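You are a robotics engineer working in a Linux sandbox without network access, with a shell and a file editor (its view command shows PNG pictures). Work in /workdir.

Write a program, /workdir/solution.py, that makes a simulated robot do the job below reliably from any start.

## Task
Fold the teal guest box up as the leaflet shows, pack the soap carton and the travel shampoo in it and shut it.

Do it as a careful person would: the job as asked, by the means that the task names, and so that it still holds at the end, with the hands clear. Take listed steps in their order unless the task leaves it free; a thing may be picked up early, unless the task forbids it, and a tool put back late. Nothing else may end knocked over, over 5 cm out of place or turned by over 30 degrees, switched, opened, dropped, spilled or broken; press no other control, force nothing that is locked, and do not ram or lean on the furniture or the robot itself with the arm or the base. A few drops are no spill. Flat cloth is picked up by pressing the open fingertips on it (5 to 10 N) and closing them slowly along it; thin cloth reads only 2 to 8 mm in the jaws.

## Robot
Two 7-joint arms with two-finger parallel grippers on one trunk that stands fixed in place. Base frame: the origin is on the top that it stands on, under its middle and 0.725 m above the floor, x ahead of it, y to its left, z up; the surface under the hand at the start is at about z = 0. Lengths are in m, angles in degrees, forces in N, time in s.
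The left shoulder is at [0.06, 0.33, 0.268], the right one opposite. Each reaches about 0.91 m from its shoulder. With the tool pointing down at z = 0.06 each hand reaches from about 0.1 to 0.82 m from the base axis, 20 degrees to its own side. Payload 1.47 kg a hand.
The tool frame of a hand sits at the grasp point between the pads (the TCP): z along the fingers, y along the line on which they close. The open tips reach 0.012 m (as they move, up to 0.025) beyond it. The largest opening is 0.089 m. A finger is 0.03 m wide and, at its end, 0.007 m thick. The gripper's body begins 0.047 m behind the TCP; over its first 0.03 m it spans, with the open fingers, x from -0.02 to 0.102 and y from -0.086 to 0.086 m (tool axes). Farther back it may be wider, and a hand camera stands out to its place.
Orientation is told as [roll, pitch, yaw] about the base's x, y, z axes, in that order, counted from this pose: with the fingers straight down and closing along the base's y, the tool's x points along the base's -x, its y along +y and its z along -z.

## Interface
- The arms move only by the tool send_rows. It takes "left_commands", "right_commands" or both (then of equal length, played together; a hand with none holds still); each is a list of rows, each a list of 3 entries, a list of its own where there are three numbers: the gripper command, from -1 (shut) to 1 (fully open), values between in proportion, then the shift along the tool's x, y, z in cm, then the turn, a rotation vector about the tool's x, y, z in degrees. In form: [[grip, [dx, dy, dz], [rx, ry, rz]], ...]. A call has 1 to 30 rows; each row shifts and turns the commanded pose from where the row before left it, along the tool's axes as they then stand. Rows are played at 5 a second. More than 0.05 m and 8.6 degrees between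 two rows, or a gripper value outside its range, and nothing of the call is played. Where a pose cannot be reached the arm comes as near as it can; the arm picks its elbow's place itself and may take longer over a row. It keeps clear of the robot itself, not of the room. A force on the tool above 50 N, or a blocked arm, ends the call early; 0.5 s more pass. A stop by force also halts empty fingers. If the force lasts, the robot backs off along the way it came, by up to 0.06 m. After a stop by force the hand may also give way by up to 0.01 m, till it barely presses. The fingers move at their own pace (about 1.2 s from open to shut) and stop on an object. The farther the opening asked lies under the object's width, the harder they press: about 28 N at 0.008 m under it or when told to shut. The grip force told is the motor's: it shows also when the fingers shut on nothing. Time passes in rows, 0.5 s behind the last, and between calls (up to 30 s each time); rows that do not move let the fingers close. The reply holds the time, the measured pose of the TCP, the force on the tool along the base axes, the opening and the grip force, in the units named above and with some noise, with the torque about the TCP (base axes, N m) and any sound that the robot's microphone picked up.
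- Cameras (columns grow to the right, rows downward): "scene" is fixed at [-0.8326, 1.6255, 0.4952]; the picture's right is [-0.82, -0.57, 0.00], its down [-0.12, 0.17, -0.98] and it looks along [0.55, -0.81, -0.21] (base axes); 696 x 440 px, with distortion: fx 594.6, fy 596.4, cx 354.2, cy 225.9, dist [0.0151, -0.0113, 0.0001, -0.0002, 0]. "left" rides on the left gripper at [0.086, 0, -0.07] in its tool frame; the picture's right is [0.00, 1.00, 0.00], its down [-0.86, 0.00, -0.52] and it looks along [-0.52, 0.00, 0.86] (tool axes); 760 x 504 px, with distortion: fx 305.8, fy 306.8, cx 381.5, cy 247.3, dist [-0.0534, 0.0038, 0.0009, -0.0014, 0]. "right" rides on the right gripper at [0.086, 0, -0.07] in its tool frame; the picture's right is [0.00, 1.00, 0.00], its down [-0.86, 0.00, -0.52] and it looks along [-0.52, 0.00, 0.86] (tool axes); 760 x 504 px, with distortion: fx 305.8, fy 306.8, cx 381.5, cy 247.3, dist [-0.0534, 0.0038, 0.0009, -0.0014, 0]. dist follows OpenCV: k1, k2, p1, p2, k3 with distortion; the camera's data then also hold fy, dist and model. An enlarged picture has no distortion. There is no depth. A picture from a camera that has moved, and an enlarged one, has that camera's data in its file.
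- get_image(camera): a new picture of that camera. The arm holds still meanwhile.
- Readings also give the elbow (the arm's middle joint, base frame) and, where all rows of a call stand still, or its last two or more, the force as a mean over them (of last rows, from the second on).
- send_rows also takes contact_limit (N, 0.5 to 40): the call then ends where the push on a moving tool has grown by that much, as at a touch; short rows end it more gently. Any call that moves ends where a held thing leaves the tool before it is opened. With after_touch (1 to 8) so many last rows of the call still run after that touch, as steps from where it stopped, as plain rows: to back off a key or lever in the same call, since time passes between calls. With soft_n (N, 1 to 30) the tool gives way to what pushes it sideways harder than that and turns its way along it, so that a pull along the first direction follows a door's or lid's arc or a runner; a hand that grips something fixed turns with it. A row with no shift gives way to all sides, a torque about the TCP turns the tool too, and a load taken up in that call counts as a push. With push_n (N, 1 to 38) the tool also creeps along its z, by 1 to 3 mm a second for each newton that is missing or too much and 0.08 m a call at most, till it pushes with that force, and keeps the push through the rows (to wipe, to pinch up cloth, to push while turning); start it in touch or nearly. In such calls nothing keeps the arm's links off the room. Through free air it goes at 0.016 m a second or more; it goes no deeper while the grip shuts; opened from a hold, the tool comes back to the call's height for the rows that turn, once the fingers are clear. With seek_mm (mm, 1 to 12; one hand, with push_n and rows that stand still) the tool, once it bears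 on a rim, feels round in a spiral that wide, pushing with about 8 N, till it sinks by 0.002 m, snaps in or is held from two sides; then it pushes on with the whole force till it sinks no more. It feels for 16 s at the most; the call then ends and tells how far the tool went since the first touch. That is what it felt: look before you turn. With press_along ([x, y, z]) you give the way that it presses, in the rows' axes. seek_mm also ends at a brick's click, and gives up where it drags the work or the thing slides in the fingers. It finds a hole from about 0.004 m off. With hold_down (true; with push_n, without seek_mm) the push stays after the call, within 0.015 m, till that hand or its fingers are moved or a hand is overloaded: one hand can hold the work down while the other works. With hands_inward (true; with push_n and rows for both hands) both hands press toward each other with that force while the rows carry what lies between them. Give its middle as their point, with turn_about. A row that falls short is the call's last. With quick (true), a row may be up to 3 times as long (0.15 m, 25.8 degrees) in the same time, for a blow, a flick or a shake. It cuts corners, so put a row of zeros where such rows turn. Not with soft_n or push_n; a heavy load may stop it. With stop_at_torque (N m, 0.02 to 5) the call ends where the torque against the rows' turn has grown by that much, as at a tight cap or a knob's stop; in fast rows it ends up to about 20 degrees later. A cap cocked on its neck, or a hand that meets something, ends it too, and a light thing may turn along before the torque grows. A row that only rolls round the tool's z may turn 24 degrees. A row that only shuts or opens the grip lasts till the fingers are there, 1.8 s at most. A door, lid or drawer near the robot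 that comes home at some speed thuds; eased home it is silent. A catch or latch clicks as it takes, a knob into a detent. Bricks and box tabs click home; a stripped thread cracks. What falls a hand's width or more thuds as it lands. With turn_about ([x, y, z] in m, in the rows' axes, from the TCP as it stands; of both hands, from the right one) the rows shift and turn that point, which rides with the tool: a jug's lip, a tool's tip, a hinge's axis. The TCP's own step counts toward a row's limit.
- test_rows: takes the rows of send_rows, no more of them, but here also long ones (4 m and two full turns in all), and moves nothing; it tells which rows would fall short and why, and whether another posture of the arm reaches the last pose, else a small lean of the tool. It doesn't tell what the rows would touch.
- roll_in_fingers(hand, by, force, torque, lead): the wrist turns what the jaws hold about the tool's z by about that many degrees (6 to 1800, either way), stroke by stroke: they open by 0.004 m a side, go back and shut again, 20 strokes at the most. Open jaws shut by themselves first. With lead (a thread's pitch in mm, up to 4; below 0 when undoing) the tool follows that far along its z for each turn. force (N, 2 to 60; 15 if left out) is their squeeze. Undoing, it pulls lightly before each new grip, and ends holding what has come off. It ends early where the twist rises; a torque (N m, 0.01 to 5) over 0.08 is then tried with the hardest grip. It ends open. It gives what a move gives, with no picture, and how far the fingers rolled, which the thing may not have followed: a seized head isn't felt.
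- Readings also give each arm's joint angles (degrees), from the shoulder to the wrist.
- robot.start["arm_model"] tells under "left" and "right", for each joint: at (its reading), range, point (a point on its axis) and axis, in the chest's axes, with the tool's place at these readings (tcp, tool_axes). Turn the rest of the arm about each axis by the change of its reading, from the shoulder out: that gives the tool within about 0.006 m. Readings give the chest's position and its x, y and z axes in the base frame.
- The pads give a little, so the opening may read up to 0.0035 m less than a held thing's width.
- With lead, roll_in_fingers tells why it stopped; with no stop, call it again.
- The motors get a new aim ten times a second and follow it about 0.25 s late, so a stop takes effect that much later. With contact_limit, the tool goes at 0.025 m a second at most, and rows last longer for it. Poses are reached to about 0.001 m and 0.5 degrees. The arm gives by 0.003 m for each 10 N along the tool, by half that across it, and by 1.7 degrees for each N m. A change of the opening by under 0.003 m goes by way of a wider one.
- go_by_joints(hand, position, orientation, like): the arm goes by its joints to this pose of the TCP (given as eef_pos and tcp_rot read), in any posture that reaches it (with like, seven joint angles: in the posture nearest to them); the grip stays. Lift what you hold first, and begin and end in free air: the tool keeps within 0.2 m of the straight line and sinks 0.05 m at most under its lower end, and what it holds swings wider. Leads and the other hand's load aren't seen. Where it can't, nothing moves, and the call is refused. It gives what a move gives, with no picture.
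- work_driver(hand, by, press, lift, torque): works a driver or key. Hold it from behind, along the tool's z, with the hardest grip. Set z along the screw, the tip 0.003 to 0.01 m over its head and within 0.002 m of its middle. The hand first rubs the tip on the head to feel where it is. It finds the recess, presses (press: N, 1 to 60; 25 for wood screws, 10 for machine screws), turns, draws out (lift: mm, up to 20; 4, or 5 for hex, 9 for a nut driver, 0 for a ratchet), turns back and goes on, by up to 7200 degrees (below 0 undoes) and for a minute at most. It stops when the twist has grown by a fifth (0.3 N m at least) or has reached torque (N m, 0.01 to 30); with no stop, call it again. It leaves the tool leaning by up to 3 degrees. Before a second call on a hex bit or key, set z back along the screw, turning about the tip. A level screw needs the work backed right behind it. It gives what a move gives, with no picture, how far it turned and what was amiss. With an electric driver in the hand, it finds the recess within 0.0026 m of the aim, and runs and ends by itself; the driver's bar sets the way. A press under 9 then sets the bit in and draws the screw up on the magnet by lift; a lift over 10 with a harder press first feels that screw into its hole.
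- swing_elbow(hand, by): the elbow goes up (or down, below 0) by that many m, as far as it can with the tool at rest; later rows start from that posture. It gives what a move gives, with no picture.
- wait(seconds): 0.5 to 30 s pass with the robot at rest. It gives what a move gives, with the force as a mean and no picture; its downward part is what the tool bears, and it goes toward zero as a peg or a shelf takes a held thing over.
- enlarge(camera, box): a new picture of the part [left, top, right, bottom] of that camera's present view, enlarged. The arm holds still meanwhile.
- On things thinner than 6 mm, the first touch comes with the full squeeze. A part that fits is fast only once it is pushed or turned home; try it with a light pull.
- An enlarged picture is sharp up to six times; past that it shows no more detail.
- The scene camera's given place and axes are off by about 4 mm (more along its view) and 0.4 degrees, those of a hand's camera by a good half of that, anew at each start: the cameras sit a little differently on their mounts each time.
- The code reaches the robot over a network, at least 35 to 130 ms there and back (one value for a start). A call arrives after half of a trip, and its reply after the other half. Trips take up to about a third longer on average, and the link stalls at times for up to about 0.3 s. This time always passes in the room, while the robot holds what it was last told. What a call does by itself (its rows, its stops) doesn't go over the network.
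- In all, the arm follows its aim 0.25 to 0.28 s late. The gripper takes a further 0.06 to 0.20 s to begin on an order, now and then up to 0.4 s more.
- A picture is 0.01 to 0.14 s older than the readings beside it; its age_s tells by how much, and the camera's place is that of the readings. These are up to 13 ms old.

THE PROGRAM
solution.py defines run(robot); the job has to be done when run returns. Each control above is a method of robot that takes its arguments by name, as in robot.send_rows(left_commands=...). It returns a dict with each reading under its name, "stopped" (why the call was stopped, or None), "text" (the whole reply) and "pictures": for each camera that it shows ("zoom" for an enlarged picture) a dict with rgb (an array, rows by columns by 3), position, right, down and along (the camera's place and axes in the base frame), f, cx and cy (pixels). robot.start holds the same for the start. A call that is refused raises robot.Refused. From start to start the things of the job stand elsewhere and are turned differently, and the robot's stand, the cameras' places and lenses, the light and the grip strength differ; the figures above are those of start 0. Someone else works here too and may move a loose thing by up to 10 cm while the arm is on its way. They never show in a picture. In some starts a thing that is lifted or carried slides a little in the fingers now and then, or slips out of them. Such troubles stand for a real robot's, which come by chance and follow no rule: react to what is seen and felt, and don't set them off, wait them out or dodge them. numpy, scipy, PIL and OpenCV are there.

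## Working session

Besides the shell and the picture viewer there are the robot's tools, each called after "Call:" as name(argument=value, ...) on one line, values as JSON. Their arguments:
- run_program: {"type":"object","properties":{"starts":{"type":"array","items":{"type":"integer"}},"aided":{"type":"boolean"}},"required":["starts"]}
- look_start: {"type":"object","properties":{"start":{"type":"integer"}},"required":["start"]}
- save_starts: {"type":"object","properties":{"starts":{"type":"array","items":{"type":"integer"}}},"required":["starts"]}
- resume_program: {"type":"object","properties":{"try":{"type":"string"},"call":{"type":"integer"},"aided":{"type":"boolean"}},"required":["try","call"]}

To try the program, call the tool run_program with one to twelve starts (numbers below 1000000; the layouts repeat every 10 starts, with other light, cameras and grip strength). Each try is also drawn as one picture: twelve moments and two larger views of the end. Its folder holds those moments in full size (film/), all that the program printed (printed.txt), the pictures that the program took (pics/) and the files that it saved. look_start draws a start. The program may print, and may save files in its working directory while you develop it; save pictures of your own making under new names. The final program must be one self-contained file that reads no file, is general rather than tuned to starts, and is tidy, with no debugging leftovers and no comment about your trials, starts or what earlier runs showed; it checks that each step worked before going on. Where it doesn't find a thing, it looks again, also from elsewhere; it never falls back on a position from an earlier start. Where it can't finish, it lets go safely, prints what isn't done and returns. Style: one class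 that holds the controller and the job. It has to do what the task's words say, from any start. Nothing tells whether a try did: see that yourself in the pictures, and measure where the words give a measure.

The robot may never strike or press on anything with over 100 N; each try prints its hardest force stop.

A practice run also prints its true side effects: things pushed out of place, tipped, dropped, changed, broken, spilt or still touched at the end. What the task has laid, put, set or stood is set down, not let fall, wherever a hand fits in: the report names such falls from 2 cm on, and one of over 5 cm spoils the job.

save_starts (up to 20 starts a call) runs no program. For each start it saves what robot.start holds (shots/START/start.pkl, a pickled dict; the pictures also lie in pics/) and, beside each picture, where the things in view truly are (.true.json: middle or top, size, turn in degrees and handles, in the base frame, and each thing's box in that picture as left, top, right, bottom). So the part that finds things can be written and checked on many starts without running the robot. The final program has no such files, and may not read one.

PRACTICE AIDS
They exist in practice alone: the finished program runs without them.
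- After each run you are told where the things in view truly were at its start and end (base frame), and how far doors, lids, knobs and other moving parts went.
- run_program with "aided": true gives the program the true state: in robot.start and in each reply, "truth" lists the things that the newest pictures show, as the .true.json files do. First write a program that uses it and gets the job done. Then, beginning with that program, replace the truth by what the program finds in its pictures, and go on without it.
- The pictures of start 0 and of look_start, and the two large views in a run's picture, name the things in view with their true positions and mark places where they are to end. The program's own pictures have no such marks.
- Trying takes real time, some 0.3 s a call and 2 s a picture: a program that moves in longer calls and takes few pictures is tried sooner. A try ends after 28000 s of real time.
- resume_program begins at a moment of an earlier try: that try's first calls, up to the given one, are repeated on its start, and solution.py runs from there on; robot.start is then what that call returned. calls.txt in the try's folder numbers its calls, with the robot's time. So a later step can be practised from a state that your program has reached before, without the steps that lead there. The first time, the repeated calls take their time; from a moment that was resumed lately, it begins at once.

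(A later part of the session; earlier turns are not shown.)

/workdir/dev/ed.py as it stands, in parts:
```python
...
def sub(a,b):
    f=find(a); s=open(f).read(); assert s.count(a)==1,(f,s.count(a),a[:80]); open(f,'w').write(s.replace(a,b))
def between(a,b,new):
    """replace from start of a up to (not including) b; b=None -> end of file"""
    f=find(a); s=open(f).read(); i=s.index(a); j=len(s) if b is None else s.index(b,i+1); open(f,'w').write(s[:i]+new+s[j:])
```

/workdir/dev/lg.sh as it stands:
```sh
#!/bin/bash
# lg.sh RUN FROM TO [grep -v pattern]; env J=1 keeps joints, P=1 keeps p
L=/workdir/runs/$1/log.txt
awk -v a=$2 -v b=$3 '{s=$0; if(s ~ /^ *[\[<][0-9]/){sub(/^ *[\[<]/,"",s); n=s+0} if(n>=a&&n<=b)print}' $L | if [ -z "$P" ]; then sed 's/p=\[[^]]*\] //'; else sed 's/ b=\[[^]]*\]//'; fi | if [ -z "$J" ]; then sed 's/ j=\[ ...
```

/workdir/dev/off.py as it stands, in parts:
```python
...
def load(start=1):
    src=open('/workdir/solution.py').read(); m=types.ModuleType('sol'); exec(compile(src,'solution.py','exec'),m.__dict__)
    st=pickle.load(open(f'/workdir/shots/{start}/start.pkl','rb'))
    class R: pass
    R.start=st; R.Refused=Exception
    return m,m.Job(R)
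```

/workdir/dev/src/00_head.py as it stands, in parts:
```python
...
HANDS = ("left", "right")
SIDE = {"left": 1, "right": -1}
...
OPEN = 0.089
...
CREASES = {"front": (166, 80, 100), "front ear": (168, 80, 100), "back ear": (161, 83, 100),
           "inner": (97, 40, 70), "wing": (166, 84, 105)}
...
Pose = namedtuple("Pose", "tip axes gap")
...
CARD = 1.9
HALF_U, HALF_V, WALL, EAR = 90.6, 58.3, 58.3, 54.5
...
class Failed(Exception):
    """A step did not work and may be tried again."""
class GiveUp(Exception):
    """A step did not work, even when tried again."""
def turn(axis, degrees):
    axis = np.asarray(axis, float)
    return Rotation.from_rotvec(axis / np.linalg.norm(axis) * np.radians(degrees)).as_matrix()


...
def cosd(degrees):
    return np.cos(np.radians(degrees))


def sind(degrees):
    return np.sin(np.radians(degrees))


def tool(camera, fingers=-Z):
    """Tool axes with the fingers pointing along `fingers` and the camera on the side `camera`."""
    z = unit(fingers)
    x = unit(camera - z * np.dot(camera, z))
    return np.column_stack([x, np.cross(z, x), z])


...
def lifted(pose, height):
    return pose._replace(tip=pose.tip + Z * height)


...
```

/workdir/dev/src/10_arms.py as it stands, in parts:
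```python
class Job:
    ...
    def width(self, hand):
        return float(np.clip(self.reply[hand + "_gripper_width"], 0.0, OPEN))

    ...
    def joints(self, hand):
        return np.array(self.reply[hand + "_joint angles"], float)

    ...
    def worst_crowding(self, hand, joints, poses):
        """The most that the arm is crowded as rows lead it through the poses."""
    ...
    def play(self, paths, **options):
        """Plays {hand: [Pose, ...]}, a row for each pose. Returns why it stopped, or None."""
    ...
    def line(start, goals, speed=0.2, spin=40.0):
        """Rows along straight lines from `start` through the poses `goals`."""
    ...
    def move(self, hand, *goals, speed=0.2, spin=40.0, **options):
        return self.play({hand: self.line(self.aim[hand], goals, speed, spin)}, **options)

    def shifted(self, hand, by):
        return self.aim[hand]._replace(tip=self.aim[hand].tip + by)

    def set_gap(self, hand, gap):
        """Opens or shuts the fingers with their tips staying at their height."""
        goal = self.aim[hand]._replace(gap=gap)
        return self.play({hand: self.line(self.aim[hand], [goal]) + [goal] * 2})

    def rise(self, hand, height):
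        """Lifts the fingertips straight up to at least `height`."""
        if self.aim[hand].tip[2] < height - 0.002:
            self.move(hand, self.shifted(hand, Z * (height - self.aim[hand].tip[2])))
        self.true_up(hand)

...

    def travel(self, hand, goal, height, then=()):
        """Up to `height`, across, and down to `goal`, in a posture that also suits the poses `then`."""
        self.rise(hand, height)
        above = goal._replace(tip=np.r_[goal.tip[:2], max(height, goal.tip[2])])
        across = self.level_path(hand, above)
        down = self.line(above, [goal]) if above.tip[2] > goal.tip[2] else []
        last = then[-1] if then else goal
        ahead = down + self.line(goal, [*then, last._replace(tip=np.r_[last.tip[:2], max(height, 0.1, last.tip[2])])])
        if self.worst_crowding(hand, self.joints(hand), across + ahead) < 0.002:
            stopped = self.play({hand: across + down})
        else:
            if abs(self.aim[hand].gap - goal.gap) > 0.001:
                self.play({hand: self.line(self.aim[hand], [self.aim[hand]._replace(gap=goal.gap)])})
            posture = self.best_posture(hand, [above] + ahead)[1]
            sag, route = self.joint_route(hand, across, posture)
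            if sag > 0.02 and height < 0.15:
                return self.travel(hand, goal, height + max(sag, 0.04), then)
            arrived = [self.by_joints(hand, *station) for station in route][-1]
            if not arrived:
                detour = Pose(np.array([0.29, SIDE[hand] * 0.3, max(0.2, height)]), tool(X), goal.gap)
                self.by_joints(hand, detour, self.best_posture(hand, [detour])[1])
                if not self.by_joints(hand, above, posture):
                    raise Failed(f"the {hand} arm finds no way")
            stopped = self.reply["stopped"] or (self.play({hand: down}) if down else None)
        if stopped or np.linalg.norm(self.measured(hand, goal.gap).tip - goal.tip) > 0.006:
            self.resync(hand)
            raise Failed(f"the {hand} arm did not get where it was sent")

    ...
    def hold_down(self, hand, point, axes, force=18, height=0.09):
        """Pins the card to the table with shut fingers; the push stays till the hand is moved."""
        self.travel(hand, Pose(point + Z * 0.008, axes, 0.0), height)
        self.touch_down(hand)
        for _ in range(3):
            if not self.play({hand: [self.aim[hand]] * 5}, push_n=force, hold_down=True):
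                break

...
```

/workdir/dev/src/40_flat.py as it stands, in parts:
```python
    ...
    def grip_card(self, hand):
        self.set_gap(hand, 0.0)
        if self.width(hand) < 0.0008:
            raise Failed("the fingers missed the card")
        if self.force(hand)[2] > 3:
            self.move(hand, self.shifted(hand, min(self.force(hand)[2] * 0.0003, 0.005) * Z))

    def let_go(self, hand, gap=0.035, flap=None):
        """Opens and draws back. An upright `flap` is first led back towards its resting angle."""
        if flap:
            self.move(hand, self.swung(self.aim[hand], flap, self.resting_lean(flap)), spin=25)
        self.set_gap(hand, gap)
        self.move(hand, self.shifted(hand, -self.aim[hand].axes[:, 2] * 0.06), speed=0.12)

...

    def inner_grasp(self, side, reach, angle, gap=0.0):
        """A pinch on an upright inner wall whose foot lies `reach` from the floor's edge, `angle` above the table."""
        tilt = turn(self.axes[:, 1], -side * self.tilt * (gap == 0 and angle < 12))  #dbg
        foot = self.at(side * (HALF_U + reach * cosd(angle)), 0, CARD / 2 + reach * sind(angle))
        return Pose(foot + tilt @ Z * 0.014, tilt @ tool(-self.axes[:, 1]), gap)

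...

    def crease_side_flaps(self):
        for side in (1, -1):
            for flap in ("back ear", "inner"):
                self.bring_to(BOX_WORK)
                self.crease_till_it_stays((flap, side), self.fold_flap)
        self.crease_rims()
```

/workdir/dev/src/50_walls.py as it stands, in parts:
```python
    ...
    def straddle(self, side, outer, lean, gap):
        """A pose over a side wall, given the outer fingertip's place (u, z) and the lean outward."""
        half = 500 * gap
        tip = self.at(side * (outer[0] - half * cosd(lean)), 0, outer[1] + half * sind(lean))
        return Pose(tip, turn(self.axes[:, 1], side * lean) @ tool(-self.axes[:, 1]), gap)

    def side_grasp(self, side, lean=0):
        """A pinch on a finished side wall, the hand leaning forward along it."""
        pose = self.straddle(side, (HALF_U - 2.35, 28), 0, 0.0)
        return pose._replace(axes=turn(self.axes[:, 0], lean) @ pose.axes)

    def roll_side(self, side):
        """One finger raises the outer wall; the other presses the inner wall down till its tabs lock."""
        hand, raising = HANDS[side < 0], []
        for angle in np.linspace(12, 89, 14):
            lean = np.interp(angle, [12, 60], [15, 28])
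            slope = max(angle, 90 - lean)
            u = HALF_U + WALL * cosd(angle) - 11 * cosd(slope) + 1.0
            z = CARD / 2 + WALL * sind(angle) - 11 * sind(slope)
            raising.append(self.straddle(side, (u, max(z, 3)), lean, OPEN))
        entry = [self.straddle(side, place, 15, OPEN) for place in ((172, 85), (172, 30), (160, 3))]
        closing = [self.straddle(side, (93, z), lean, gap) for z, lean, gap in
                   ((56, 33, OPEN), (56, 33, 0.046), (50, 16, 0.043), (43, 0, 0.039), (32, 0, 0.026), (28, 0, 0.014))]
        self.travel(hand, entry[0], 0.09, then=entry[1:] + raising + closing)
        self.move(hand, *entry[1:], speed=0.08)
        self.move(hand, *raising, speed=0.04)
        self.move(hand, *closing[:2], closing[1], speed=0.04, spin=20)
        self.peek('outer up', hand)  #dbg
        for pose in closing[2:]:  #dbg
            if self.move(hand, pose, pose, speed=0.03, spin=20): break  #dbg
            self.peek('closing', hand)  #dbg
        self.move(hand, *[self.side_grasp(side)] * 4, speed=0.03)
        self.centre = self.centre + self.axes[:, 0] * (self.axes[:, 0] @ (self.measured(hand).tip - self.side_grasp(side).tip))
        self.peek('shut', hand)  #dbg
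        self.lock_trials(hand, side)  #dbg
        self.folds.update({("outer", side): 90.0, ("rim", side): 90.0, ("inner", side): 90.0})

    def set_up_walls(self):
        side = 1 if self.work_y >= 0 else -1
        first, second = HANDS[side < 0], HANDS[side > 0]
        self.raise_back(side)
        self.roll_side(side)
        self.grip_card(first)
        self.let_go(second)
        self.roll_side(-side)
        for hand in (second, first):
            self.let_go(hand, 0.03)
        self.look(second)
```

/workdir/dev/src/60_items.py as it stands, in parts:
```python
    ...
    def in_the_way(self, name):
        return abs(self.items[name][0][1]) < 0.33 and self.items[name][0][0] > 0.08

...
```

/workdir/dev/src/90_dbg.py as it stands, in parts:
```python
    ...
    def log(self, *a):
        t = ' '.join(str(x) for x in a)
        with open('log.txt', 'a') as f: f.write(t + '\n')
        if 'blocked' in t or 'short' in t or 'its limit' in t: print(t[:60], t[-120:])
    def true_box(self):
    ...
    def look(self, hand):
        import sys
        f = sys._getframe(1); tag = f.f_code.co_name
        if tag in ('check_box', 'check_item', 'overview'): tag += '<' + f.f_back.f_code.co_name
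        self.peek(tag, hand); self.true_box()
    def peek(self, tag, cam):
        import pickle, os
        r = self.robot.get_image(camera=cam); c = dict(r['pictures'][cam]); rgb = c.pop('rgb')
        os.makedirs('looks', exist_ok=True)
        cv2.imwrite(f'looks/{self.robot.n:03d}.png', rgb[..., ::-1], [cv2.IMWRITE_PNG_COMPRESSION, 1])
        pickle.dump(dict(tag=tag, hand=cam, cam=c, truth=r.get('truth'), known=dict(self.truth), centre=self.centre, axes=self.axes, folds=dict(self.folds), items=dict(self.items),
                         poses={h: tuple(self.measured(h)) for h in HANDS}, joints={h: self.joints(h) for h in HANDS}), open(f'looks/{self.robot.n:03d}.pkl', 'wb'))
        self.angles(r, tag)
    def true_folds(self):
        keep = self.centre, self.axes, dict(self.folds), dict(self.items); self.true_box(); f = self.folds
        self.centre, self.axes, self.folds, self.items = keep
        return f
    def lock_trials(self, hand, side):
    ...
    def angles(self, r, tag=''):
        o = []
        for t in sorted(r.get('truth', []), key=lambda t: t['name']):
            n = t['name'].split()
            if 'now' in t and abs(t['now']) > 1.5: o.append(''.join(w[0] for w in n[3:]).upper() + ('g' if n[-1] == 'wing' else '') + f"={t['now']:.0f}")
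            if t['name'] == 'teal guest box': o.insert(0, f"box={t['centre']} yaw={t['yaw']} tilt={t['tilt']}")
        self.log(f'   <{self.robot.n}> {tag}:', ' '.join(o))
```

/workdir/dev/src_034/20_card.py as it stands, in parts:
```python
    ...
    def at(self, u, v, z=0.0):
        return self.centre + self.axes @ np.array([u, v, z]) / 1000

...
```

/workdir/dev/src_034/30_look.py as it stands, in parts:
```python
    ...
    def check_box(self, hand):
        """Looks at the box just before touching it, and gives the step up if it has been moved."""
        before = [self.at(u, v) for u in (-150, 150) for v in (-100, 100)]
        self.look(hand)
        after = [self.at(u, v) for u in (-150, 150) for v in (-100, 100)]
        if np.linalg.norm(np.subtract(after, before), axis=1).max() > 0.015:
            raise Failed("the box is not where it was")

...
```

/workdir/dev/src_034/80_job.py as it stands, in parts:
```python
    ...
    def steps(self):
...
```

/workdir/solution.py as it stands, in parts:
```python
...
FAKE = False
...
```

View /tmp/a.png

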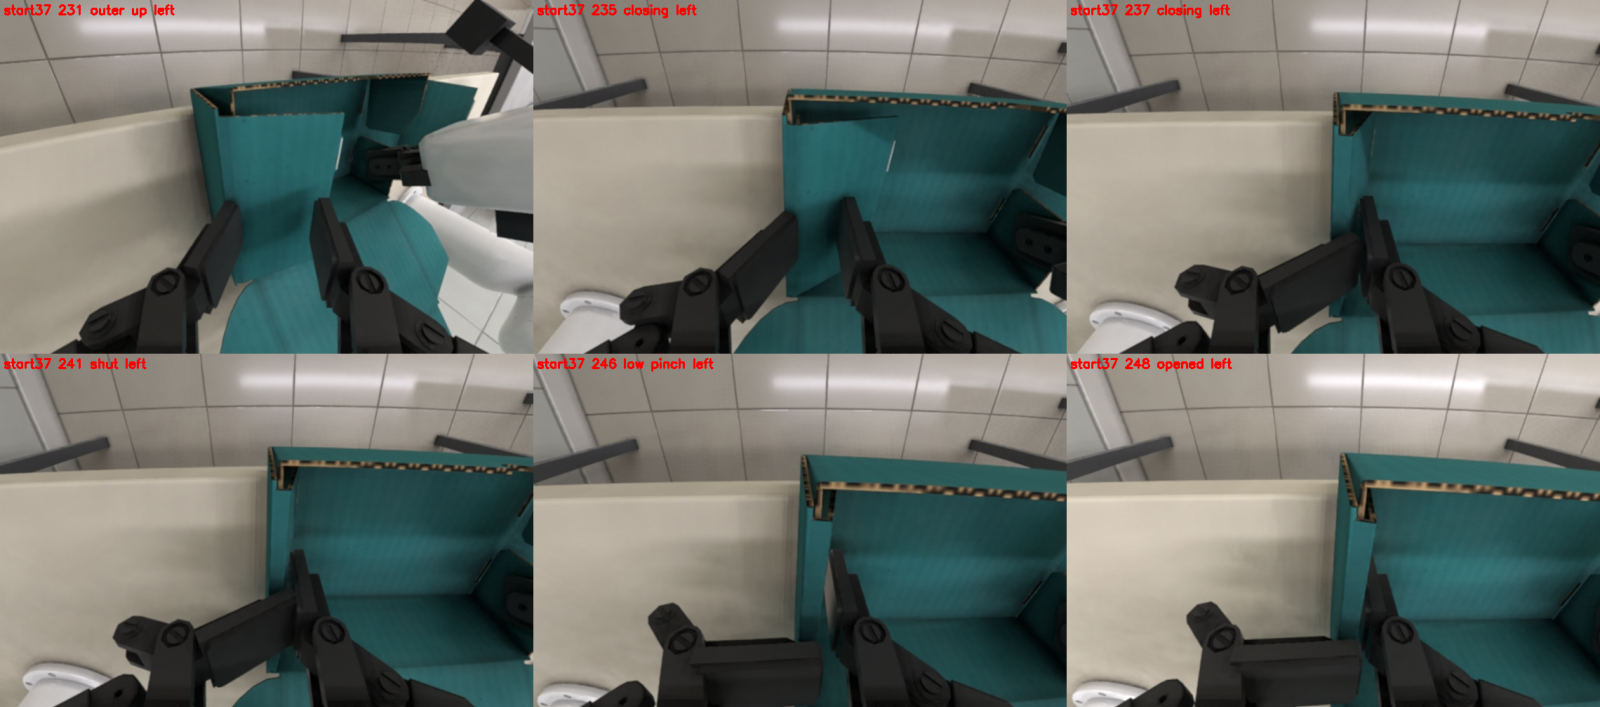

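```bash
cd /workdir
for s in 7 0 1 2 4 5 6 8 9; do echo -n "$s: "; awk '/^\[/{split($2,a,"s"); t=a[1]} /DONE/{printf "%s@%s ", $3 $5, t}' runs/036_start$s/log.txt; echo; done; grep -l -i "click" runs/*/log.txt | head; python3 - <<'E'
import pickle
d=pickle.load(open('/workdir/runs/036_start37/looks/248.pkl','rb'))
for k,t in d['known'].items():
    if 'right' in k and ('wall' in k) or k=='teal guest box': print(t)
E
sed -n '/def lock_trials/,/def angles/p' dev/src_034/90_dbg.py
```

```text
7: findbox,@21 clearwork@43 creasefront@95 creasefront@174 creaseback@345 <%d>%@407 
0: findbox,@26 clearwork@48 creasefront@249 creasefront@328 creaseback@481 <%d>%@543 
1: findbox,@23 clearwork@52 creasefront@113 creasefront@197 creaseback@377 <%d>%@442 
2: findbox,@21 clearwork@46 creasefront@99 creasefront@185 creaseback@358 <%d>%@421 
4: findbox,@25 clearwork@59 creasefront@107 creasefront@194 creaseback@429 <%d>%@497 
5: findbox,@23 clearwork@54 creasefront@188 creasefront@270 creaseback@448 <%d>%@512 
6: findbox,@27 clearwork@67 creasefront@116 creasefront@210 <%d>%@440 
8: findbox,@24 clearwork@49 creasefront@210 creasefront@299 creaseback@463 <%d>%@529 
9: findbox,@22 clearwork@22 creasefront@107 creasefront@186 creaseback@406 <%d>%@468 
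{'name': 'teal guest box', 'centre': [0.294, -0.01, 0.001], 'size': [0.181, 0.117, 0.002], 'yaw': 88.0, 'tilt': 0, 'foot_top_z': [0.0, 0.002]}
{'name': 'teal guest box right inner wall', 'centre': [0.297, 0.073, 0.032], 'handles': [[0.297, 0.071, 0.011]], 'moves': 'turns', 'axis': [1.0, -0.04, 0.0], 'pivot': [0.297, 0.076, 0.06], 'now': 98.4, 'shut_open': [90.0, 0.0]}
{'name': 'teal guest box right outer wall', 'centre': [0.297, 0.081, 0.03], 'moves': 'turns', 'axis': [1.0, -0.04, 0.0], 'pivot': [0.297, 0.081, 0.001], 'now': 90.5, 'shut_open': [90.0, 0.0]}
{'name': 'teal guest box right wall top', 'centre': [0.297, 0.078, 0.06], 'moves': 'turns', 'axis': [1.0, -0.04, 0.0], 'pivot': [0.297, 0.08, 0.059], 'now': 75.3, 'shut_open': [90.0, 0.0]}
    def lock_trials(self, hand, side):
        def locked():
            self.set_gap(hand, 0.022); self.peek('opened', hand); f = self.true_folds()
            return min(f['rim', side], f['inner', side], f['outer', side]) > 78 and f['rim', side] + f['inner', side] + f['outer', side] > 264
        g = self.side_grasp(side)
        if locked(): return
        self.move(hand, lifted(g, 0.006)._replace(gap=0.022)); self.set_gap(hand, 0.003)
        self.move(hand, lifted(g, -0.002)._replace(gap=0.003), speed=0.01); self.peek('pulled light', hand)
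        if locked(): return print('LOCK by light pull')
        self.move(hand, lifted(g, -0.02)._replace(gap=0.022)); self.set_gap(hand, 0.0); self.peek('low pinch', hand)
        if locked(): return print('LOCK by low pinch')
        self.move(hand, lifted(g, 0.004)._replace(gap=0.022)); self.set_gap(hand, 0.0)
        self.move(hand, lifted(g, -0.006), speed=0.01); self.peek('pulled hard', hand)
        if locked(): return print('LOCK by hard pull')
        print('NO LOCK')
    def angles(self, r, tag=''):
```

```bash
cd /workdir; grep -h "hold_down" runs/03[456]_*/log.txt | grep -v "^\[[0-9]* [0-9]*s\] \(travel\|by_joints\|rise\|touch_down\)" | awk '{print}' | sed 's/<fold_flap<[a-z_]*//; s/ b=\[[^]]*\]//; s/  */ /g' | awk '{n++; if ($0 ~ /force|limit/) s++} END{print n, s}'; grep -h "hold_down" runs/03[56]_*/log.txt | grep "force" | sed 's/<fold_flap<[a-z_]*//; s/ b=\[[^]]*\]//; s/  */ /g' | cut -c1-230 | head -20; grep -n "force" runs/036_start6/log.txt | head -3 | cut -c1-100
```

```text
156 19
[28 52s] hold_down r p=[ 0.152 -0.051 0.002] e=[-0.2 1.4 0. ]/0 F=[0.3, -0.3, 1.7] w=0.0 j=[ 19 -10 58 164 22 23 146] row 3 (right hand): the force on the tool passed its limit at 50 N 
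[28 52s] hold_down r p=[ 0.152 -0.051 0.002] e=[0.2 1.2 0.1]/0 F=[0.2, 0.0, 1.3] w=0.0 j=[ 4 -16 76 163 37 27 136] row 3 (right hand): the force on the tool passed its limit at 50 N 
[29 54s] hold_down r p=[ 0.152 -0.051 0.002] e=[0.1 0.4 0. ]/0 F=[0.4, -0.9, 1.2] w=0.0 j=[ 4 -16 76 162 37 27 136] row 3 (right hand): the force on the tool passed its limit at 50 N 
[30 54s] hold_down r p=[ 0.153 -0.049 0.002] e=[0.9 1.4 0. ]/0 F=[-0.4, -0.5, 2.4] w=0.0 j=[ 3 -16 76 162 36 27 136] row 3 (right hand): the force on the tool passed its limit at 50 N 
[29 52s] hold_down r p=[ 0.152 -0.051 0.002] e=[0.2 1.1 0. ]/0 F=[-1.1, -1.4, 2.4] w=0.0 j=[ 6 -15 73 163 34 26 138] row 3 (right hand): the force on the tool passed its limit at 50 N 
[30 52s] hold_down r p=[ 0.151 -0.051 0.002] e=[-0.9 1. 0. ]/0 F=[0.0, -0.4, 0.6] w=0.0 j=[ 17 -10 60 164 24 23 146] row 3 (right hand): the force on the tool passed its limit at 50 N 
[31 53s] hold_down r p=[ 0.151 -0.051 0.002] e=[-0. 0.3 -0.1]/0 F=[-0.2, -0.8, 1.7] w=0.0 j=[ 17 -10 61 164 23 23 146] row 2 (right hand): the force on the tool passed its limit at 50 N 
[68 76s] touch_down<hold_down<fold_flap l p=[0.156 0.12 0.002] e=[-0.6 -0.4 4.6]/0 F=[-0.3, -0.7, 1.4] w=0.0 j=[ 38 -21 39 175 33 25 134] row 4 (left hand): the force on the tool passed its limit at 50 N 
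[145 203s] hold_down r p=[ 0.21 -0.033 0.002] e=[ 1.8 4.6 -0.4]/0 F=[-0.8, -1.5, 5.6] w=0.1 j=[-16 3 77 157 -8 23 159] row 5 (right hand): the force on the tool passed its limit at 52 N 
[209 301s] hold_down r p=[0.29 0.029 0.002] e=[0.4 1.1 0.1]/0 F=[-1.2, 0.4, -0.6] w=0.1 j=[ 10 21 46 137 -29 32 168] row 3 (right hand): the force on the tool passed its limit at 50 N 
[185 287s] hold_down l p=[0.214 0.036 0.002] e=[ 3.7 -4.6 -0.1]/0 F=[-0.4, -0.3, 4.0] w=0.0 j=[-18 3 79 157 -7 23 158] row 3 (left hand): the force on the tool passed its limit at 52 N 
[186 289s] hold_down l p=[0.215 0.033 0.002] e=[ 1.4 -2.4 0. ]/0 F=[-0.9, 0.6, 5.4] w=0.0 j=[-16 4 76 156 -12 23 161] row 5 (left hand): the force on the tool passed its limit at 54 N 
[187 290s] hold_down l p=[0.217 0.031 0.002] e=[ 1.7 -2.7 -0.2]/0 F=[-1.7, 2.7, 7.4] w=0.0 j=[-14 6 73 156 -15 24 163] row 3 (left hand): the force on the tool passed its limit at 56 N 
[284 412s] hold_down l p=[0.225 0.048 0.002] e=[ 3. -4.2 0. ]/0 F=[-1.2, 2.2, 5.8] w=0.0 j=[-12 -1 72 158 1 22 149] row 3 (left hand): the force on the tool passed its limit at 51 N 
[88 145s] hold_down l p=[0.14 0.003 0.002] e=[-0. -2. 0.]/0 F=[-0.4, 0.8, 1.6] w=0.0 j=[ 12 3 63 156 -7 23 171] row 3 (left hand): the force on the tool passed its limit at 50 N 
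215:[185 287s] hold_down<fold_flap<once l p=[0.214 0.036 0.002] b=[56.9 78.3  1.7] e=[ 3.7 -4.6 -0.1
216:[186 289s] hold_down<fold_flap<once l p=[0.215 0.033 0.002] b=[54.5 76.9  1.7] e=[ 1.4 -2.4  0. 
217:[187 290s] hold_down<fold_flap<once l p=[0.217 0.031 0.002] b=[51.8 75.2  1.5] e=[ 1.7 -2.7 -0.2
```

```bash
cd /workdir; python3 - <<'E'
import glob,re,numpy as np
rows=[]
for f in sorted(glob.glob('runs/03[3456]_*/log.txt')):
    for l in open(f):
        m=re.match(r'\[(\d+) \d+s\] hold_down\S* (.) p=\[(.*?)\].* e=\[(.*?)\].*F=\[(.*?)\].* j=\[(.*?)\](.*)',l)
        if m: rows.append((f.split('/')[1],m[2],np.array(m[3].split(),float),np.array(m[6].split(),int),'force' in m[7],np.array(m[5].split(','),float)))
from collections import defaultdict
d=defaultdict(lambda:[0,0,None])
for r,h,p,j,bad,F in rows:
    k=(round(p[0]/0.03)*0.03, round((p[1] if h=='l' else -p[1])/0.04)*0.04, int(j[2]//25*25)); d[k][0]+=1; d[k][1]+=bad; d[k][2]=j
for k in sorted(d): print(np.round(k,2),d[k])
E
W=220 J=1 P=1 dev/lg.sh 036_start6 181 192
```

```text
[1.2e-01 4.0e-02 7.5e+01] [1, 0, array([  8, -19,  78, 163,  42,  28, 136])]
[ 0.15 -0.08  0.  ] [2, 0, array([ 76,  12,   2, 141,  -1,  27, 169])]
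[ 0.15  0.   50.  ] [2, 1, array([ 12,   4,  63, 156,  -9,  23, 173])]
[1.5e-01 4.0e-02 5.0e+01] [10, 4, array([ 16, -10,  61, 164,  23,  23, 146])]
[1.5e-01 4.0e-02 7.5e+01] [13, 5, array([  0, -22,  82, 162,  46,  30, 129])]
[1.50e-01 4.00e-02 1.25e+02] [1, 0, array([-22,  83, 128])]
[ 0.15  0.08 25.  ] [2, 0, array([ 33, -17,  44, 171,  29,  24, 138])]
[ 0.15  0.12 25.  ] [3, 0, array([ 38, -21,  39, 175,  32,  25, 134])]
[ 0.18  0.   25.  ] [1, 0, array([ 40,   4,  30, 153,  -6,  23, 164])]
[ 0.18  0.04 25.  ] [1, 0, array([ 23,  -4,  49, 161,   8,  22, 154])]
[ 0.18  0.12 25.  ] [6, 0, array([ 26, -19,  45, 173,  34,  25, 128])]
[ 0.21  0.   25.  ] [1, 0, array([ 15,   4,  47, 154,  -8,  23, 159])]
[ 0.21  0.04 25.  ] [1, 0, array([ 17,  -4,  46, 162,   8,  22, 145])]
[2.1e-01 4.0e-02 5.0e+01] [11, 1, array([  3,   0,  60, 158,  -1,  22, 154])]
[2.1e-01 4.0e-02 7.5e+01] [17, 6, array([-27, -12,  95, 156,  29,  26, 132])]
[2.1e-01 4.0e-02 1.5e+02] [1, 0, array([  0,  46, 154])]
[0.21 0.08 0.  ] [1, 0, array([ 38,  -8,  22, 166,   9,  21, 142])]
[ 0.21  0.08 25.  ] [15, 0, array([ 26,  -9,  36, 166,  14,  22, 139])]
[ 0.21  0.08 50.  ] [12, 0, array([  4, -10,  60, 164,  23,  22, 133])]
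[2.1e-01 8.0e-02 1.0e+02] [1, 0, array([-17,  71, 122])]
[ 0.21  0.12 25.  ] [1, 0, array([ 25, -20,  40, 174,  32,  25, 124])]
[ 0.21  0.16 25.  ] [1, 0, array([ 19, -20,  43, 174,  34,  25, 118])]
[ 0.24 -0.04  0.  ] [1, 0, array([ 58,  10,   5, 144,  -2,  26, 155])]
[2.4e-01 4.0e-02 5.0e+01] [2, 1, array([-15,   2,  74, 157,  -6,  23, 154])]
[ 0.24  0.16 50.  ] [1, 0, array([  7, -19,  50, 172,  36,  25, 113])]
[ 0.3  -0.04  0.  ] [4, 0, array([ 57,  13,   0, 139,   0,  28, 146])]
[ 0.3  -0.04 25.  ] [10, 1, array([ 11,  20,  44, 137, -28,  32, 168])]
[ 3.0e-01 -4.0e-02  1.5e+02] [1, 0, array([ 18,  36, 164])]
[0.3 0.  0. ] [9, 0, array([ 29,  12,  24, 142, -11,  27, 153])]
[ 0.3  0.  25. ] [20, 0, array([  2,  15,  48, 144, -25,  28, 162])]
[ 0.3  0.  50. ] [2, 0, array([  0,  14,  51, 145, -25,  28, 162])]
[0.3  0.04 0.  ] [1, 0, array([ 32,   9,  20, 146,  -7,  25, 148])]
[ 0.3   0.04 25.  ] [3, 0, array([  9,  12,  42, 146, -18,  26, 157])]
[3.e-01 4.e-02 5.e+01] [1, 0, array([ -3,  15,  53, 145, -26,  28, 162])]
[3.0e-01 4.0e-02 1.5e+02] [1, 0, array([ 17,  57, 165])]
[ 0.3   0.08 25.  ] [1, 0, array([ 10,   4,  38, 154,  -6,  23, 144])]
 <181> check_box<fold_flap: box=[0.292,-0.021,0.001] yaw=90.0 tilt=0 LFE=88 RBE=85 RFE=87 RIW=38
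182 rise<travel<hold_down l p=[0.291 0.21 0.09] e=[-0.2 -0.1 0.3]/0 F=[-0.3,-0.2,-1.0] w=0.0 j=[2 -37 29 166 23 49 100] 
183 travel<hold_down<fold_flap l p=[0.211 0.04 0.008] e=[0.9 -0.6 0.2]/0 F=[-0.1,0.4,0.2] w=0.0 j=[-9 -6 74 158 14 24 142] 
184 touch_down<hold_down<fold_flap l p=[0.211 0.04 0.002] e=[1.5 -0.7 4.8]/0 F=[0.7,0.1,1.3] w=0.0 j=[-17 -2 80 158 5 22 149] row 4 (left hand): touch
185 hold_down<fold_flap l p=[0.214 0.036 0.002] e=[3.7 -4.6 -0.1]/0 F=[-0.4,-0.3,4.0] w=0.0 j=[-18 3 79 157 -7 23 158] row 3 (left hand): the force on the tool passed its limit at 52 N 
186 hold_down<fold_flap l p=[0.215 0.033 0.002] e=[1.4 -2.4 0.]/0 F=[-0.9,0.6,5.4] w=0.0 j=[-16 4 76 156 -12 23 161] row 5 (left hand): the force on the tool passed its limit at 54 N 
187 hold_down<fold_flap l p=[0.217 0.031 0.002] e=[1.7 -2.7 -0.2]/0 F=[-1.7,2.7,7.4] w=0.0 j=[-14 6 73 156 -15 24 163] row 3 (left hand): the force on the tool passed its limit at 56 N 
188 fold_flap r p=[0.211 -0.184 0.006] e=[0.6 0.7 -0.4]/0 F=[0.8,-0.2,0.0] w=0.0 j=[23 -24 26 177 27 31 113] 
189 touch_down<lever<fold_flap r p=[0.21 -0.184 0.002] e=[0.3 0.8 4.]/0 F=[-0.8,-1.4,0.5] w=0.0 j=[24 -23 26 177 27 30 113] row 3 (right hand): touch
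190 press_against<lever<fold_flap r p=[0.209 -0.182 0.002] e=[-0.6 0.9 0.]/0 F=[1.2,0.1,-0.1] w=0.0 j=[24 -22 26 177 28 30 113] 
191 press_against<lever<fold_flap r p=[0.209 -0.18 0.002] e=[-0.7 0.5 0.2]/0 F=[-0.2,0.4,0.3] w=0.0 j=[24 -22 27 176 28 30 114] 
192 press_against<lever<fold_flap r p=[0.208 -0.178 0.002] e=[-1.5 0.1 0.2]/0 F=[0.3,-0.3,0.8] w=0.0 j=[24 -22 27 176 28 30 114] 
```

```bash
cd /workdir/dev; cp -r src src_036; python3 - <<'EOF'
from ed import *
between('    def inner_grasp(self', '    def crease_side_flaps', '''    def inner_grasp(self, side, reach, outer, height, tilt=0.0, gap=0.0):
        """A pose along a standing inner wall, `height` above the point `reach` up the outer wall at the angle `outer`."""
        axes = turn(self.axes[:, 1], -side * tilt) @ tool(-self.axes[:, 1])
        foot = self.at(side * (HALF_U + reach * cosd(outer)), 0, CARD / 2 + reach * sind(outer))
        return Pose(foot - axes[:, 2] * height / 1000, axes, gap)

    def move_both(self, stations, speed):
        return self.play({hand: self.line(self.aim[hand], [self.inner_grasp(SIDE[hand], *station) for station in stations],
                                          speed, 20) for hand in HANDS})

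    def crease_rims(self):
        """Both hands raise the side flaps, clamp each inner wall and its narrow rim together, and bend them at the rim."""
        top, deep, tilt = self.rim_plan  #dbg
        raised = np.degrees(np.arccos(62.7 * cosd(top) / WALL))
        for hand in HANDS:
            self.rise(hand, 0.09)
        for hand in HANDS:
            grasps = [self.inner_grasp(SIDE[hand], *station) for station in ((72, 0, 14, 0, OPEN), (63, top, 14), (WALL, 5, 1, tilt))]
            self.travel(hand, lifted(grasps[0], 0.075), 0.09, then=grasps)
        self.check_box(hand)
        self.move_both([(72, 0, 14, 0, OPEN)], 0.1)
        self.move_both([(63, 0, 14, 0, 0.04)] + [(63, 0, 14)] * 3, 0.05)
        if min(self.width(hand) for hand in HANDS) < 0.0008:
            raise Failed("the fingers missed an inner wall")
        self.move_both([(62.7, outer, 14) for outer in np.linspace(5, top, 10)], 0.04)
        self.peek('raised', hand)  #dbg
        self.move_both([(62.7, top, 14, 0, 0.011)] * 3 + [(WALL, raised, deep, 0, 0.011)] * 2, 0.03)
        self.peek('slid', hand)  #dbg
        self.move_both([(WALL, raised, deep)] * 4, 0.03)
        self.peek('clamped', hand)  #dbg
        bending = [(WALL, raised + (5 - raised) * share, deep + (1.5 - deep) * share, tilt * share) for share in np.linspace(0, 1, 13)]
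        for part in (bending[1:5], bending[5:9], bending[9:]):  #dbg
            self.move_both(part + part[-1:], 0.03); self.peek('bent', hand)  #dbg
        self.move_both([(WALL, 14, 1.5, tilt / 2), (WALL, 24, 1.5)] + [(WALL, 24, 1.5, 0, 0.05)] * 2, 0.05)
        self.play({hand: self.line(self.aim[hand], [self.shifted(hand, Z * 0.075 - SIDE[hand] * 0.01 * self.axes[:, 0])], 0.1)
                   for hand in HANDS})
        for side in (1, -1):
            self.folds.update({("outer", side): 24.0, ("rim", side): 50.0, ("inner", side): 40.0})
        self.look("left")
        self.look("right")

''')
sub('''((56, 33, OPEN), (56, 33, 0.046), (50, 16, 0.043), (43, 0, 0.039), (32, 0, 0.026), (28, 0, 0.014))]''',
    '''((55, 33, OPEN), (55, 33, 0.046), (50, 16, 0.043), (43, 0, 0.039), (32, 0, 0.026), (22, 0, 0.02), (12, 0, 0.02))]''')
sub('''        self.move(hand, *[self.side_grasp(side)] * 4, speed=0.03)
''','''        self.move(hand, *[self.side_grasp(side, 0.012)] * 3, speed=0.03)
        self.peek('nearly', hand)  #dbg
        self.move(hand, *[self.side_grasp(side, self.lock_gap)] * 4, speed=0.03)
''')
sub('''self.side_grasp(side).tip))''','''self.side_grasp(side, 0).tip))''')
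between('    def side_grasp(self', '    def roll_side', '''    def side_grasp(self, side, gap):
        """Low over a finished side wall."""
        return self.straddle(side, (HALF_U - 2.35, 12), 0, 0.0)._replace(gap=gap)

''')
sub('''        self.grip_card(first)
        self.let_go(second)''','''        self.let_go(second)''')
between('    def lock_trials(self', '    def angles(self', '''    def lock_trials(self, hand, side):
        def locked():
            self.set_gap(hand, 0.026); self.peek('opened', hand); f = self.true_folds()
            good = FAKE or min(f['rim', side], f['inner', side], f['outer', side]) > 70 and f['rim', side] + f['inner', side] + f['outer', side] > 265
            if good: self.set_gap(hand, 0.0055); self.peek('holding', hand)
            return good
        if locked(): return print('LOCK', side)
        self.set_gap(hand, 0.0); self.peek('low pinch', hand)
        if locked(): return print('LOCK by low pinch', side)
        self.move(hand, lifted(self.aim[hand], 0.01)); self.set_gap(hand, 0.0055); self.move(hand, lifted(self.aim[hand], -0.012), speed=0.01); self.peek('pulled', hand)
        if locked(): return print('LOCK by pull', side)
        print('NO LOCK'); raise GiveUp('no lock')
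''')
sub('''def travel(self, hand, goal, height, then=()):
        """Up to `height`, across, and down to `goal`, in a posture that also suits the poses `then`."""''',
'''def travel(self, hand, goal, height, then=(), anew=False):
        """Up to `height`, across, and down to `goal`, in a posture (`anew`: the best one) that also suits the poses `then`."""''')
sub('if self.worst_crowding(hand, self.joints(hand), across + ahead) < 0.002:','if not anew and self.worst_crowding(hand, self.joints(hand), across + ahead) < 0.002:')
sub('return self.travel(hand, goal, height + max(sag, 0.04), then)','return self.travel(hand, goal, height + max(sag, 0.04), then, anew)')
sub('self.travel(hand, Pose(point + Z * 0.008, axes, 0.0), height)','self.travel(hand, Pose(point + Z * 0.008, axes, 0.0), height, anew=True)')
sub('return abs(self.items[name][0][1]) < 0.33 and self.items[name][0][0] > 0.08','return abs(self.items[name][0][1]) < 0.33')
sub('''        if 'blocked' in t or 'short' in t or 'its limit' in t: print(t[:60], t[-120:])''','''        if '<test' not in t and ('blocked' in t or 'short' in t or 'its limit' in t or 'click' in t): print(t[:50], t[-70:])''')
EOF
cat > e.py <<'E'
import os, re, sys, traceback
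def run(robot):
    m = re.search(r'start(\d+)', os.getcwd()); start = int(m[1]) if m else 0
    CREASES['front'] = (166, 76, 100)
    CREASES['front ear'] = (168, 70, 100); CREASES['wing'] = (166, 75, 100); CREASES['back ear'] = (161, 78, 100)
    j = Job(robot); j.true_box()
    *j.rim_plan, g = {7: (62, -1, 15, 6), 17: (62, 1, 15, 5), 27: (62, -3, 15, 6.5), 37: (50, -1, 15, 4), 47: (72, -1, 15, 6), 57: (62, -1, 20, 3),
                      2: (62, 0, 12, 5), 12: (62, -2, 18, 6)}.get(start, (62, -1, 15, 5))
    j.lock_gap = g / 1000
    CREASES['inner'] = (97, 30, 80)
    try:
        for what, f in j.steps():
            f(); j.log('   <%d> DONE' % j.robot.n, what); last = what
    except Exception as e:
        j.log(traceback.format_exc()); print('FAILED', what, j.robot.n, repr(e))
E
cat fake.py; cat build.py; cat ed.py
```

```text
"""Kinematic stand-in: runs solution.py on predictions only; reports crowding, hand clearance."""
import pickle,sys,types,os,json,glob,time,numpy as np
from scipy.spatial.transform import Rotation as Rot
def truth(start):
    seen={}
    for f in glob.glob(f'/workdir/shots/{start}/pics/*.true.json'):
        d=json.load(open(f))
        for t in d.get('things',d): seen[t['name']]=t
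    seen.setdefault('travel shampoo',dict(centre=[0.084,-0.207,0.011],yaw=169.))
    return seen
# hand outline boxes in tool frame from the shut tip: (x0,x1,y,z0,z1)
def hand_points(pose,m):
    g=pose.gap/2; t=m.tcp_of(pose); P=[]
    for x0,x1,y,z0,z1 in ((-15,15,1000*g+12,-17,20),(-15,15,52+760*g,-52,-37),(-21,21,50,-90,-52),(-37,37,45,-150,-90),(75,110,25,-102,-62),(-58,-35,22,-122,-75),(-43,43,43,-290,-150)):
        for x in np.linspace(x0,x1,4):
            for yy in np.linspace(-y,y,6):
                for z in np.linspace(z0,z1,3 if z1-z0<70 else 7):
                    k=min(1,y/np.hypot(x,yy)) if z1<=-90 and x0==-x1 else 1; P.append((x*k,yy*k,z))
    return t+np.array(P)/1000@pose.axes.T
class Fake:
    Refused=type('Refused',(Exception,),{})
    def __init__(s,start,m):
        s.start=pickle.load(open(f'/workdir/shots/{start}/start.pkl','rb')); s.m=m; s.t=0; s.k=None; s.notes={}
        s.k=m.Job(s); s.q={h:s.k.joints(h) for h in m.HANDS}; s.p={h:s.k.measured(h) for h in m.HANDS}; s.w={h:s.p[h].gap for h in m.HANDS}
    def where(s):
        f=sys._getframe(); n=[]
        while f:
            if f.f_code.co_filename=='solution.py' and f.f_code.co_name not in('play','move','g','run','once','repeat','<lambda>','crease_till_it_stays','by_joints'): n.append(f.f_code.co_name)
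            f=f.f_back
        return '<'.join(n[:3])
    def note(s,k,v):
        k=(s.where(),k); s.notes[k]=max(s.notes.get(k,-9),v)
    def check(s,h):
        c=s.k.crowding(h,s.q[h])
        if c.max()>0.008: s.note(f'{h[0]} crowd{c.argmax()}',c.max())
        e=np.linalg.norm(s.k.chain(h,s.q[h])[0]-s.m.tcp_of(s.p[h]))
        if e>0.004: s.note(f'{h[0]} miss',e)
        if np.linalg.norm(s.p['left'].tip-s.p['right'].tip)<0.3:
            from scipy.spatial import cKDTree
            d=cKDTree(hand_points(s.p['left'],s.m)).query(hand_points(s.p['right'],s.m))[0].min()
            if d<0.016: s.note('hands -dist',-d)
    def reply(s,stopped=None):
        r=dict(s.start); r['stopped']=stopped; r['text']=''; r['clock']=s.t
        for h in s.m.HANDS:
            r[h+'_eef_pos']=s.m.tcp_of(s.p[h]); r[h+'_tcp_rot']=Rot.from_matrix(s.p[h].axes@s.m.tool(-s.m.X).T).as_euler('xyz',degrees=True)
            w=s.p[h].gap; r[h+'_gripper_width']=0.002 if w<0.001 else w+0.008 if w in(0.042,0.032) or abs(w-0.042)<1e-6 or abs(w-0.032)<1e-6 else w
            r[h+'_joint angles']=s.q[h]; r[h+'_ft_force']=np.zeros(3)
        if 'press_against' in s.where():
            f=sys._getframe()
            while f.f_code.co_name!='press_against': f=f.f_back
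            if f.f_locals['gone']>0.006: r[f.f_locals['hand']+'_ft_force']=-7*f.f_locals['direction']
        return r
    def send_rows(s,**kw):
        n=max(len(kw.get(h+'_commands',[])) for h in s.m.HANDS); assert 1<=n<=30
        for i in range(n):
            for h in s.m.HANDS:
                if h+'_commands' in kw:
                    g,d,r=kw[h+'_commands'][i]; assert np.linalg.norm(d)<=5 and np.linalg.norm(r)<=8.6,(d,r,s.where())
                    p=s.p[h]; tcp=s.m.tcp_of(p)+p.axes@np.array(d)/100; ax=p.axes@Rot.from_rotvec(r,degrees=True).as_matrix(); gap=(g+1)/2*s.m.OPEN
                    s.p[h]=s.m.Pose(tcp+ax[:,2]*s.m.finger_length(gap),ax,gap); s.q[h]=s.k.solve(h,s.q[h],s.p[h],3); s.check(h)
        s.t+=0.2*n+0.65; return s.reply()
    def test_rows(s,**kw): return {'text':'ok'}
    def go_by_joints(s,hand,position,orientation,like):
        ax=Rot.from_euler('xyz',orientation,degrees=True).as_matrix()@s.m.tool(-s.m.X); gap=s.p[hand].gap; z0=s.p[hand].tip[2]
        goal=s.m.Pose(np.array(position)+ax[:,2]*s.m.finger_length(gap),ax,gap); q1=s.k.solve(hand,np.array(like),goal,6); q0=s.q[hand]
        for a in np.linspace(0,1,8)[1:]:
            s.q[hand]=q0+a*(q1-q0); t,f,_,_=s.k.chain(hand,s.q[hand]); s.p[hand]=s.m.Pose(t+f[:,2]*s.m.finger_length(gap),f,gap); s.check(hand)
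            dip=min(z0,goal.tip[2])-s.p[hand].tip[2]
            if dip>0.012: s.note(hand[0]+' dip',dip)
        s.p[hand]=goal; s.t+=1+np.abs(q1-q0).max()/50; return s.reply()
def go(start):
    m=types.ModuleType('sol'); exec(compile(open('/workdir/solution.py').read(),'solution.py','exec'),m.__dict__); m.FAKE=True
    m.Job.peek=lambda *a:None; m.Job.look=lambda *a:None; m.Job.push=11; m.Job.tilt=0; m.Job.variants=[(int(os.environ.get("ZA",40)),86.5,12)]; m.Job.true_folds=lambda s:{k:90 for k in s.folds}
    os.makedirs(f'/tmp/fake{start}',exist_ok=True); os.chdir(f'/tmp/fake{start}'); open('log.txt','w')
    r=Fake(start,m); j=m.Job(r); T=truth(start); j.set_frame(T['teal guest box']['centre'],T['teal guest box']['yaw'])
    j.items={k:(np.array(T[n]['centre']),T[n]['yaw']) for k,n in(('soap','soap carton'),('shampoo','travel shampoo'))}
    if hasattr(j,'survey_poses'): j.survey=lambda:None
    out=[]
    for what,f in j.steps():
        t0=time.process_time()
        try: f()
        except m.GiveUp as e: print('GIVEUP',what,e); break
        out.append(f'{r.t:.0f}')
    print(f'== {start} t=',' '.join(out),'calls',j.robot.n)
    print('  ',' '.join(l.strip() for l in open('log.txt') if '<carry' in l[:12] or '<pick' in l[:12]), 'drags',sum('touch_down<drag' in l for l in open('log.txt')))
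    for (w,k),v in r.notes.items():
        if abs(v)>float(os.environ.get('TH',0.012)) or 'hands' in k: print('    ',w,k,f'{v:.3f}')
if __name__=='__main__':
    for a in sys.argv[1:]: go(int(a))
#!/usr/bin/env python3
"""build.py main.py : dev build;  build.py --final : final build"""
import sys,glob,os
os.chdir('/workdir')
final=sys.argv[1]=='--final'
out=''
for f in sorted(glob.glob('dev/src/[0-8]*.py')): out+=open(f).read()
if final:
    out=''.join(l for l in out.splitlines(True) if not l.rstrip().endswith('#dbg'))
    out=out.rstrip('\n')+'\n\n\ndef run(robot):\n    Job(robot).do()\n'
else:
    out+=open('dev/src/90_dbg.py').read()+'\nFAKE = False\n'+open(sys.argv[1]).read()
open('solution.py','w').write(out); compile(out,'solution.py','exec'); print(len(out.splitlines()),'lines')
import glob
def find(a):
    fs=[f for f in sorted(glob.glob('/workdir/dev/src/*.py')) if a in open(f).read()]
    assert len(fs)==1,(fs,a[:80]); return fs[0]
def sub(a,b):
    f=find(a); s=open(f).read(); assert s.count(a)==1,(f,s.count(a),a[:80]); open(f,'w').write(s.replace(a,b))
def between(a,b,new):
    """replace from start of a up to (not including) b; b=None -> end of file"""
    f=find(a); s=open(f).read(); i=s.index(a); j=len(s) if b is None else s.index(b,i+1); open(f,'w').write(s[:i]+new+s[j:])
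```

```bash
cd /workdir; sed -i 's/m.Job.push=11; m.Job.tilt=0;/m.Job.rim_plan=(62,-1,int(os.environ.get("TILT",15))); m.Job.lock_gap=0.005;/' dev/fake.py; python3 dev/build.py dev/e.py; (TILT=20 TH=0.008 python3 dev/fake.py 7 6 &  TH=0.008 python3 dev/fake.py 2 9; wait) 2>&1 | cut -c1-200
```

```text
1307 lines
LOCK 1
LOCK -1
== 7 t= 19 38 82 147 301 387 456 517 563 calls 296
   <pick soap right 1 30 <carry left 0.0088 4 <pick soap right 1 0 <pick shampoo left 1 -15 <pick shampoo left 1 0 drags 0
     travel<hold_down<fold_flap hands -dist -0.006
     travel<park<make_room hands -dist -0.008
     sweep_front_ear<crease_front_ears hands -dist -0.013
     move_both<crease_rims<crease_side_flaps hands -dist -0.004
     pinch<crease_lid_flaps hands -dist -0.016
     set_gap<grip_card<pinch hands -dist -0.016
     set_gap<let_go<crease_lid_flaps hands -dist -0.016
LOCK -1
LOCK 1
== 6 t= 27 45 88 163 323 411 482 543 583 calls 317
   <pick soap left 1 30 <carry left 0.007600000000000001 8 <pick soap left 1 0 <pick shampoo right 1 -15 <pick shampoo right 1 0 drags 0
     fold_flap<raise_a_handle<crease_front_wall hands -dist -0.015
     sweep_front_ear<crease_front_ears hands -dist -0.013
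     move_both<crease_rims<crease_side_flaps hands -dist -0.004
     travel<pinch<raise_back l crowd1 0.010
     travel<set_down<pack_one l crowd0 0.009
LOCK 1
LOCK -1
== 2 t= 21 41 89 163 320 408 475 536 576 calls 310
   <pick soap right 1 -15 <carry left 0.0085 5 <pick soap right 1 0 <pick shampoo left 1 30 <pick shampoo left 1 0 drags 0
     travel<pick<clear_place r crowd0 0.013
     travel<hold_down<fold_flap r crowd0 0.028
     travel<hold_down<fold_flap r crowd2 0.032
     travel<hold_down<fold_flap r crowd1 0.012
     fold_flap<raise_a_handle<crease_front_wall l crowd8 0.017
     fold_flap<raise_a_handle<crease_front_wall hands -dist -0.011
     sweep_front_ear<crease_front_ears hands -dist -0.013
     travel<pinch<raise_back r crowd1 0.011
     travel<set_down<pack_one r crowd0 0.009
LOCK 1
LOCK -1
== 9 t= 23 44 131 206 362 450 502 565 605 calls 322
   <pick soap left 1 0 <carry left 0.0082 6 <pick soap left 1 0 <pick shampoo left 1 0 drags 3
     fold_flap<raise_a_handle<crease_front_wall hands -dist -0.010
     sweep_front_ear<crease_front_ears hands -dist -0.013
     travel<pinch<raise_back r crowd1 0.011
```

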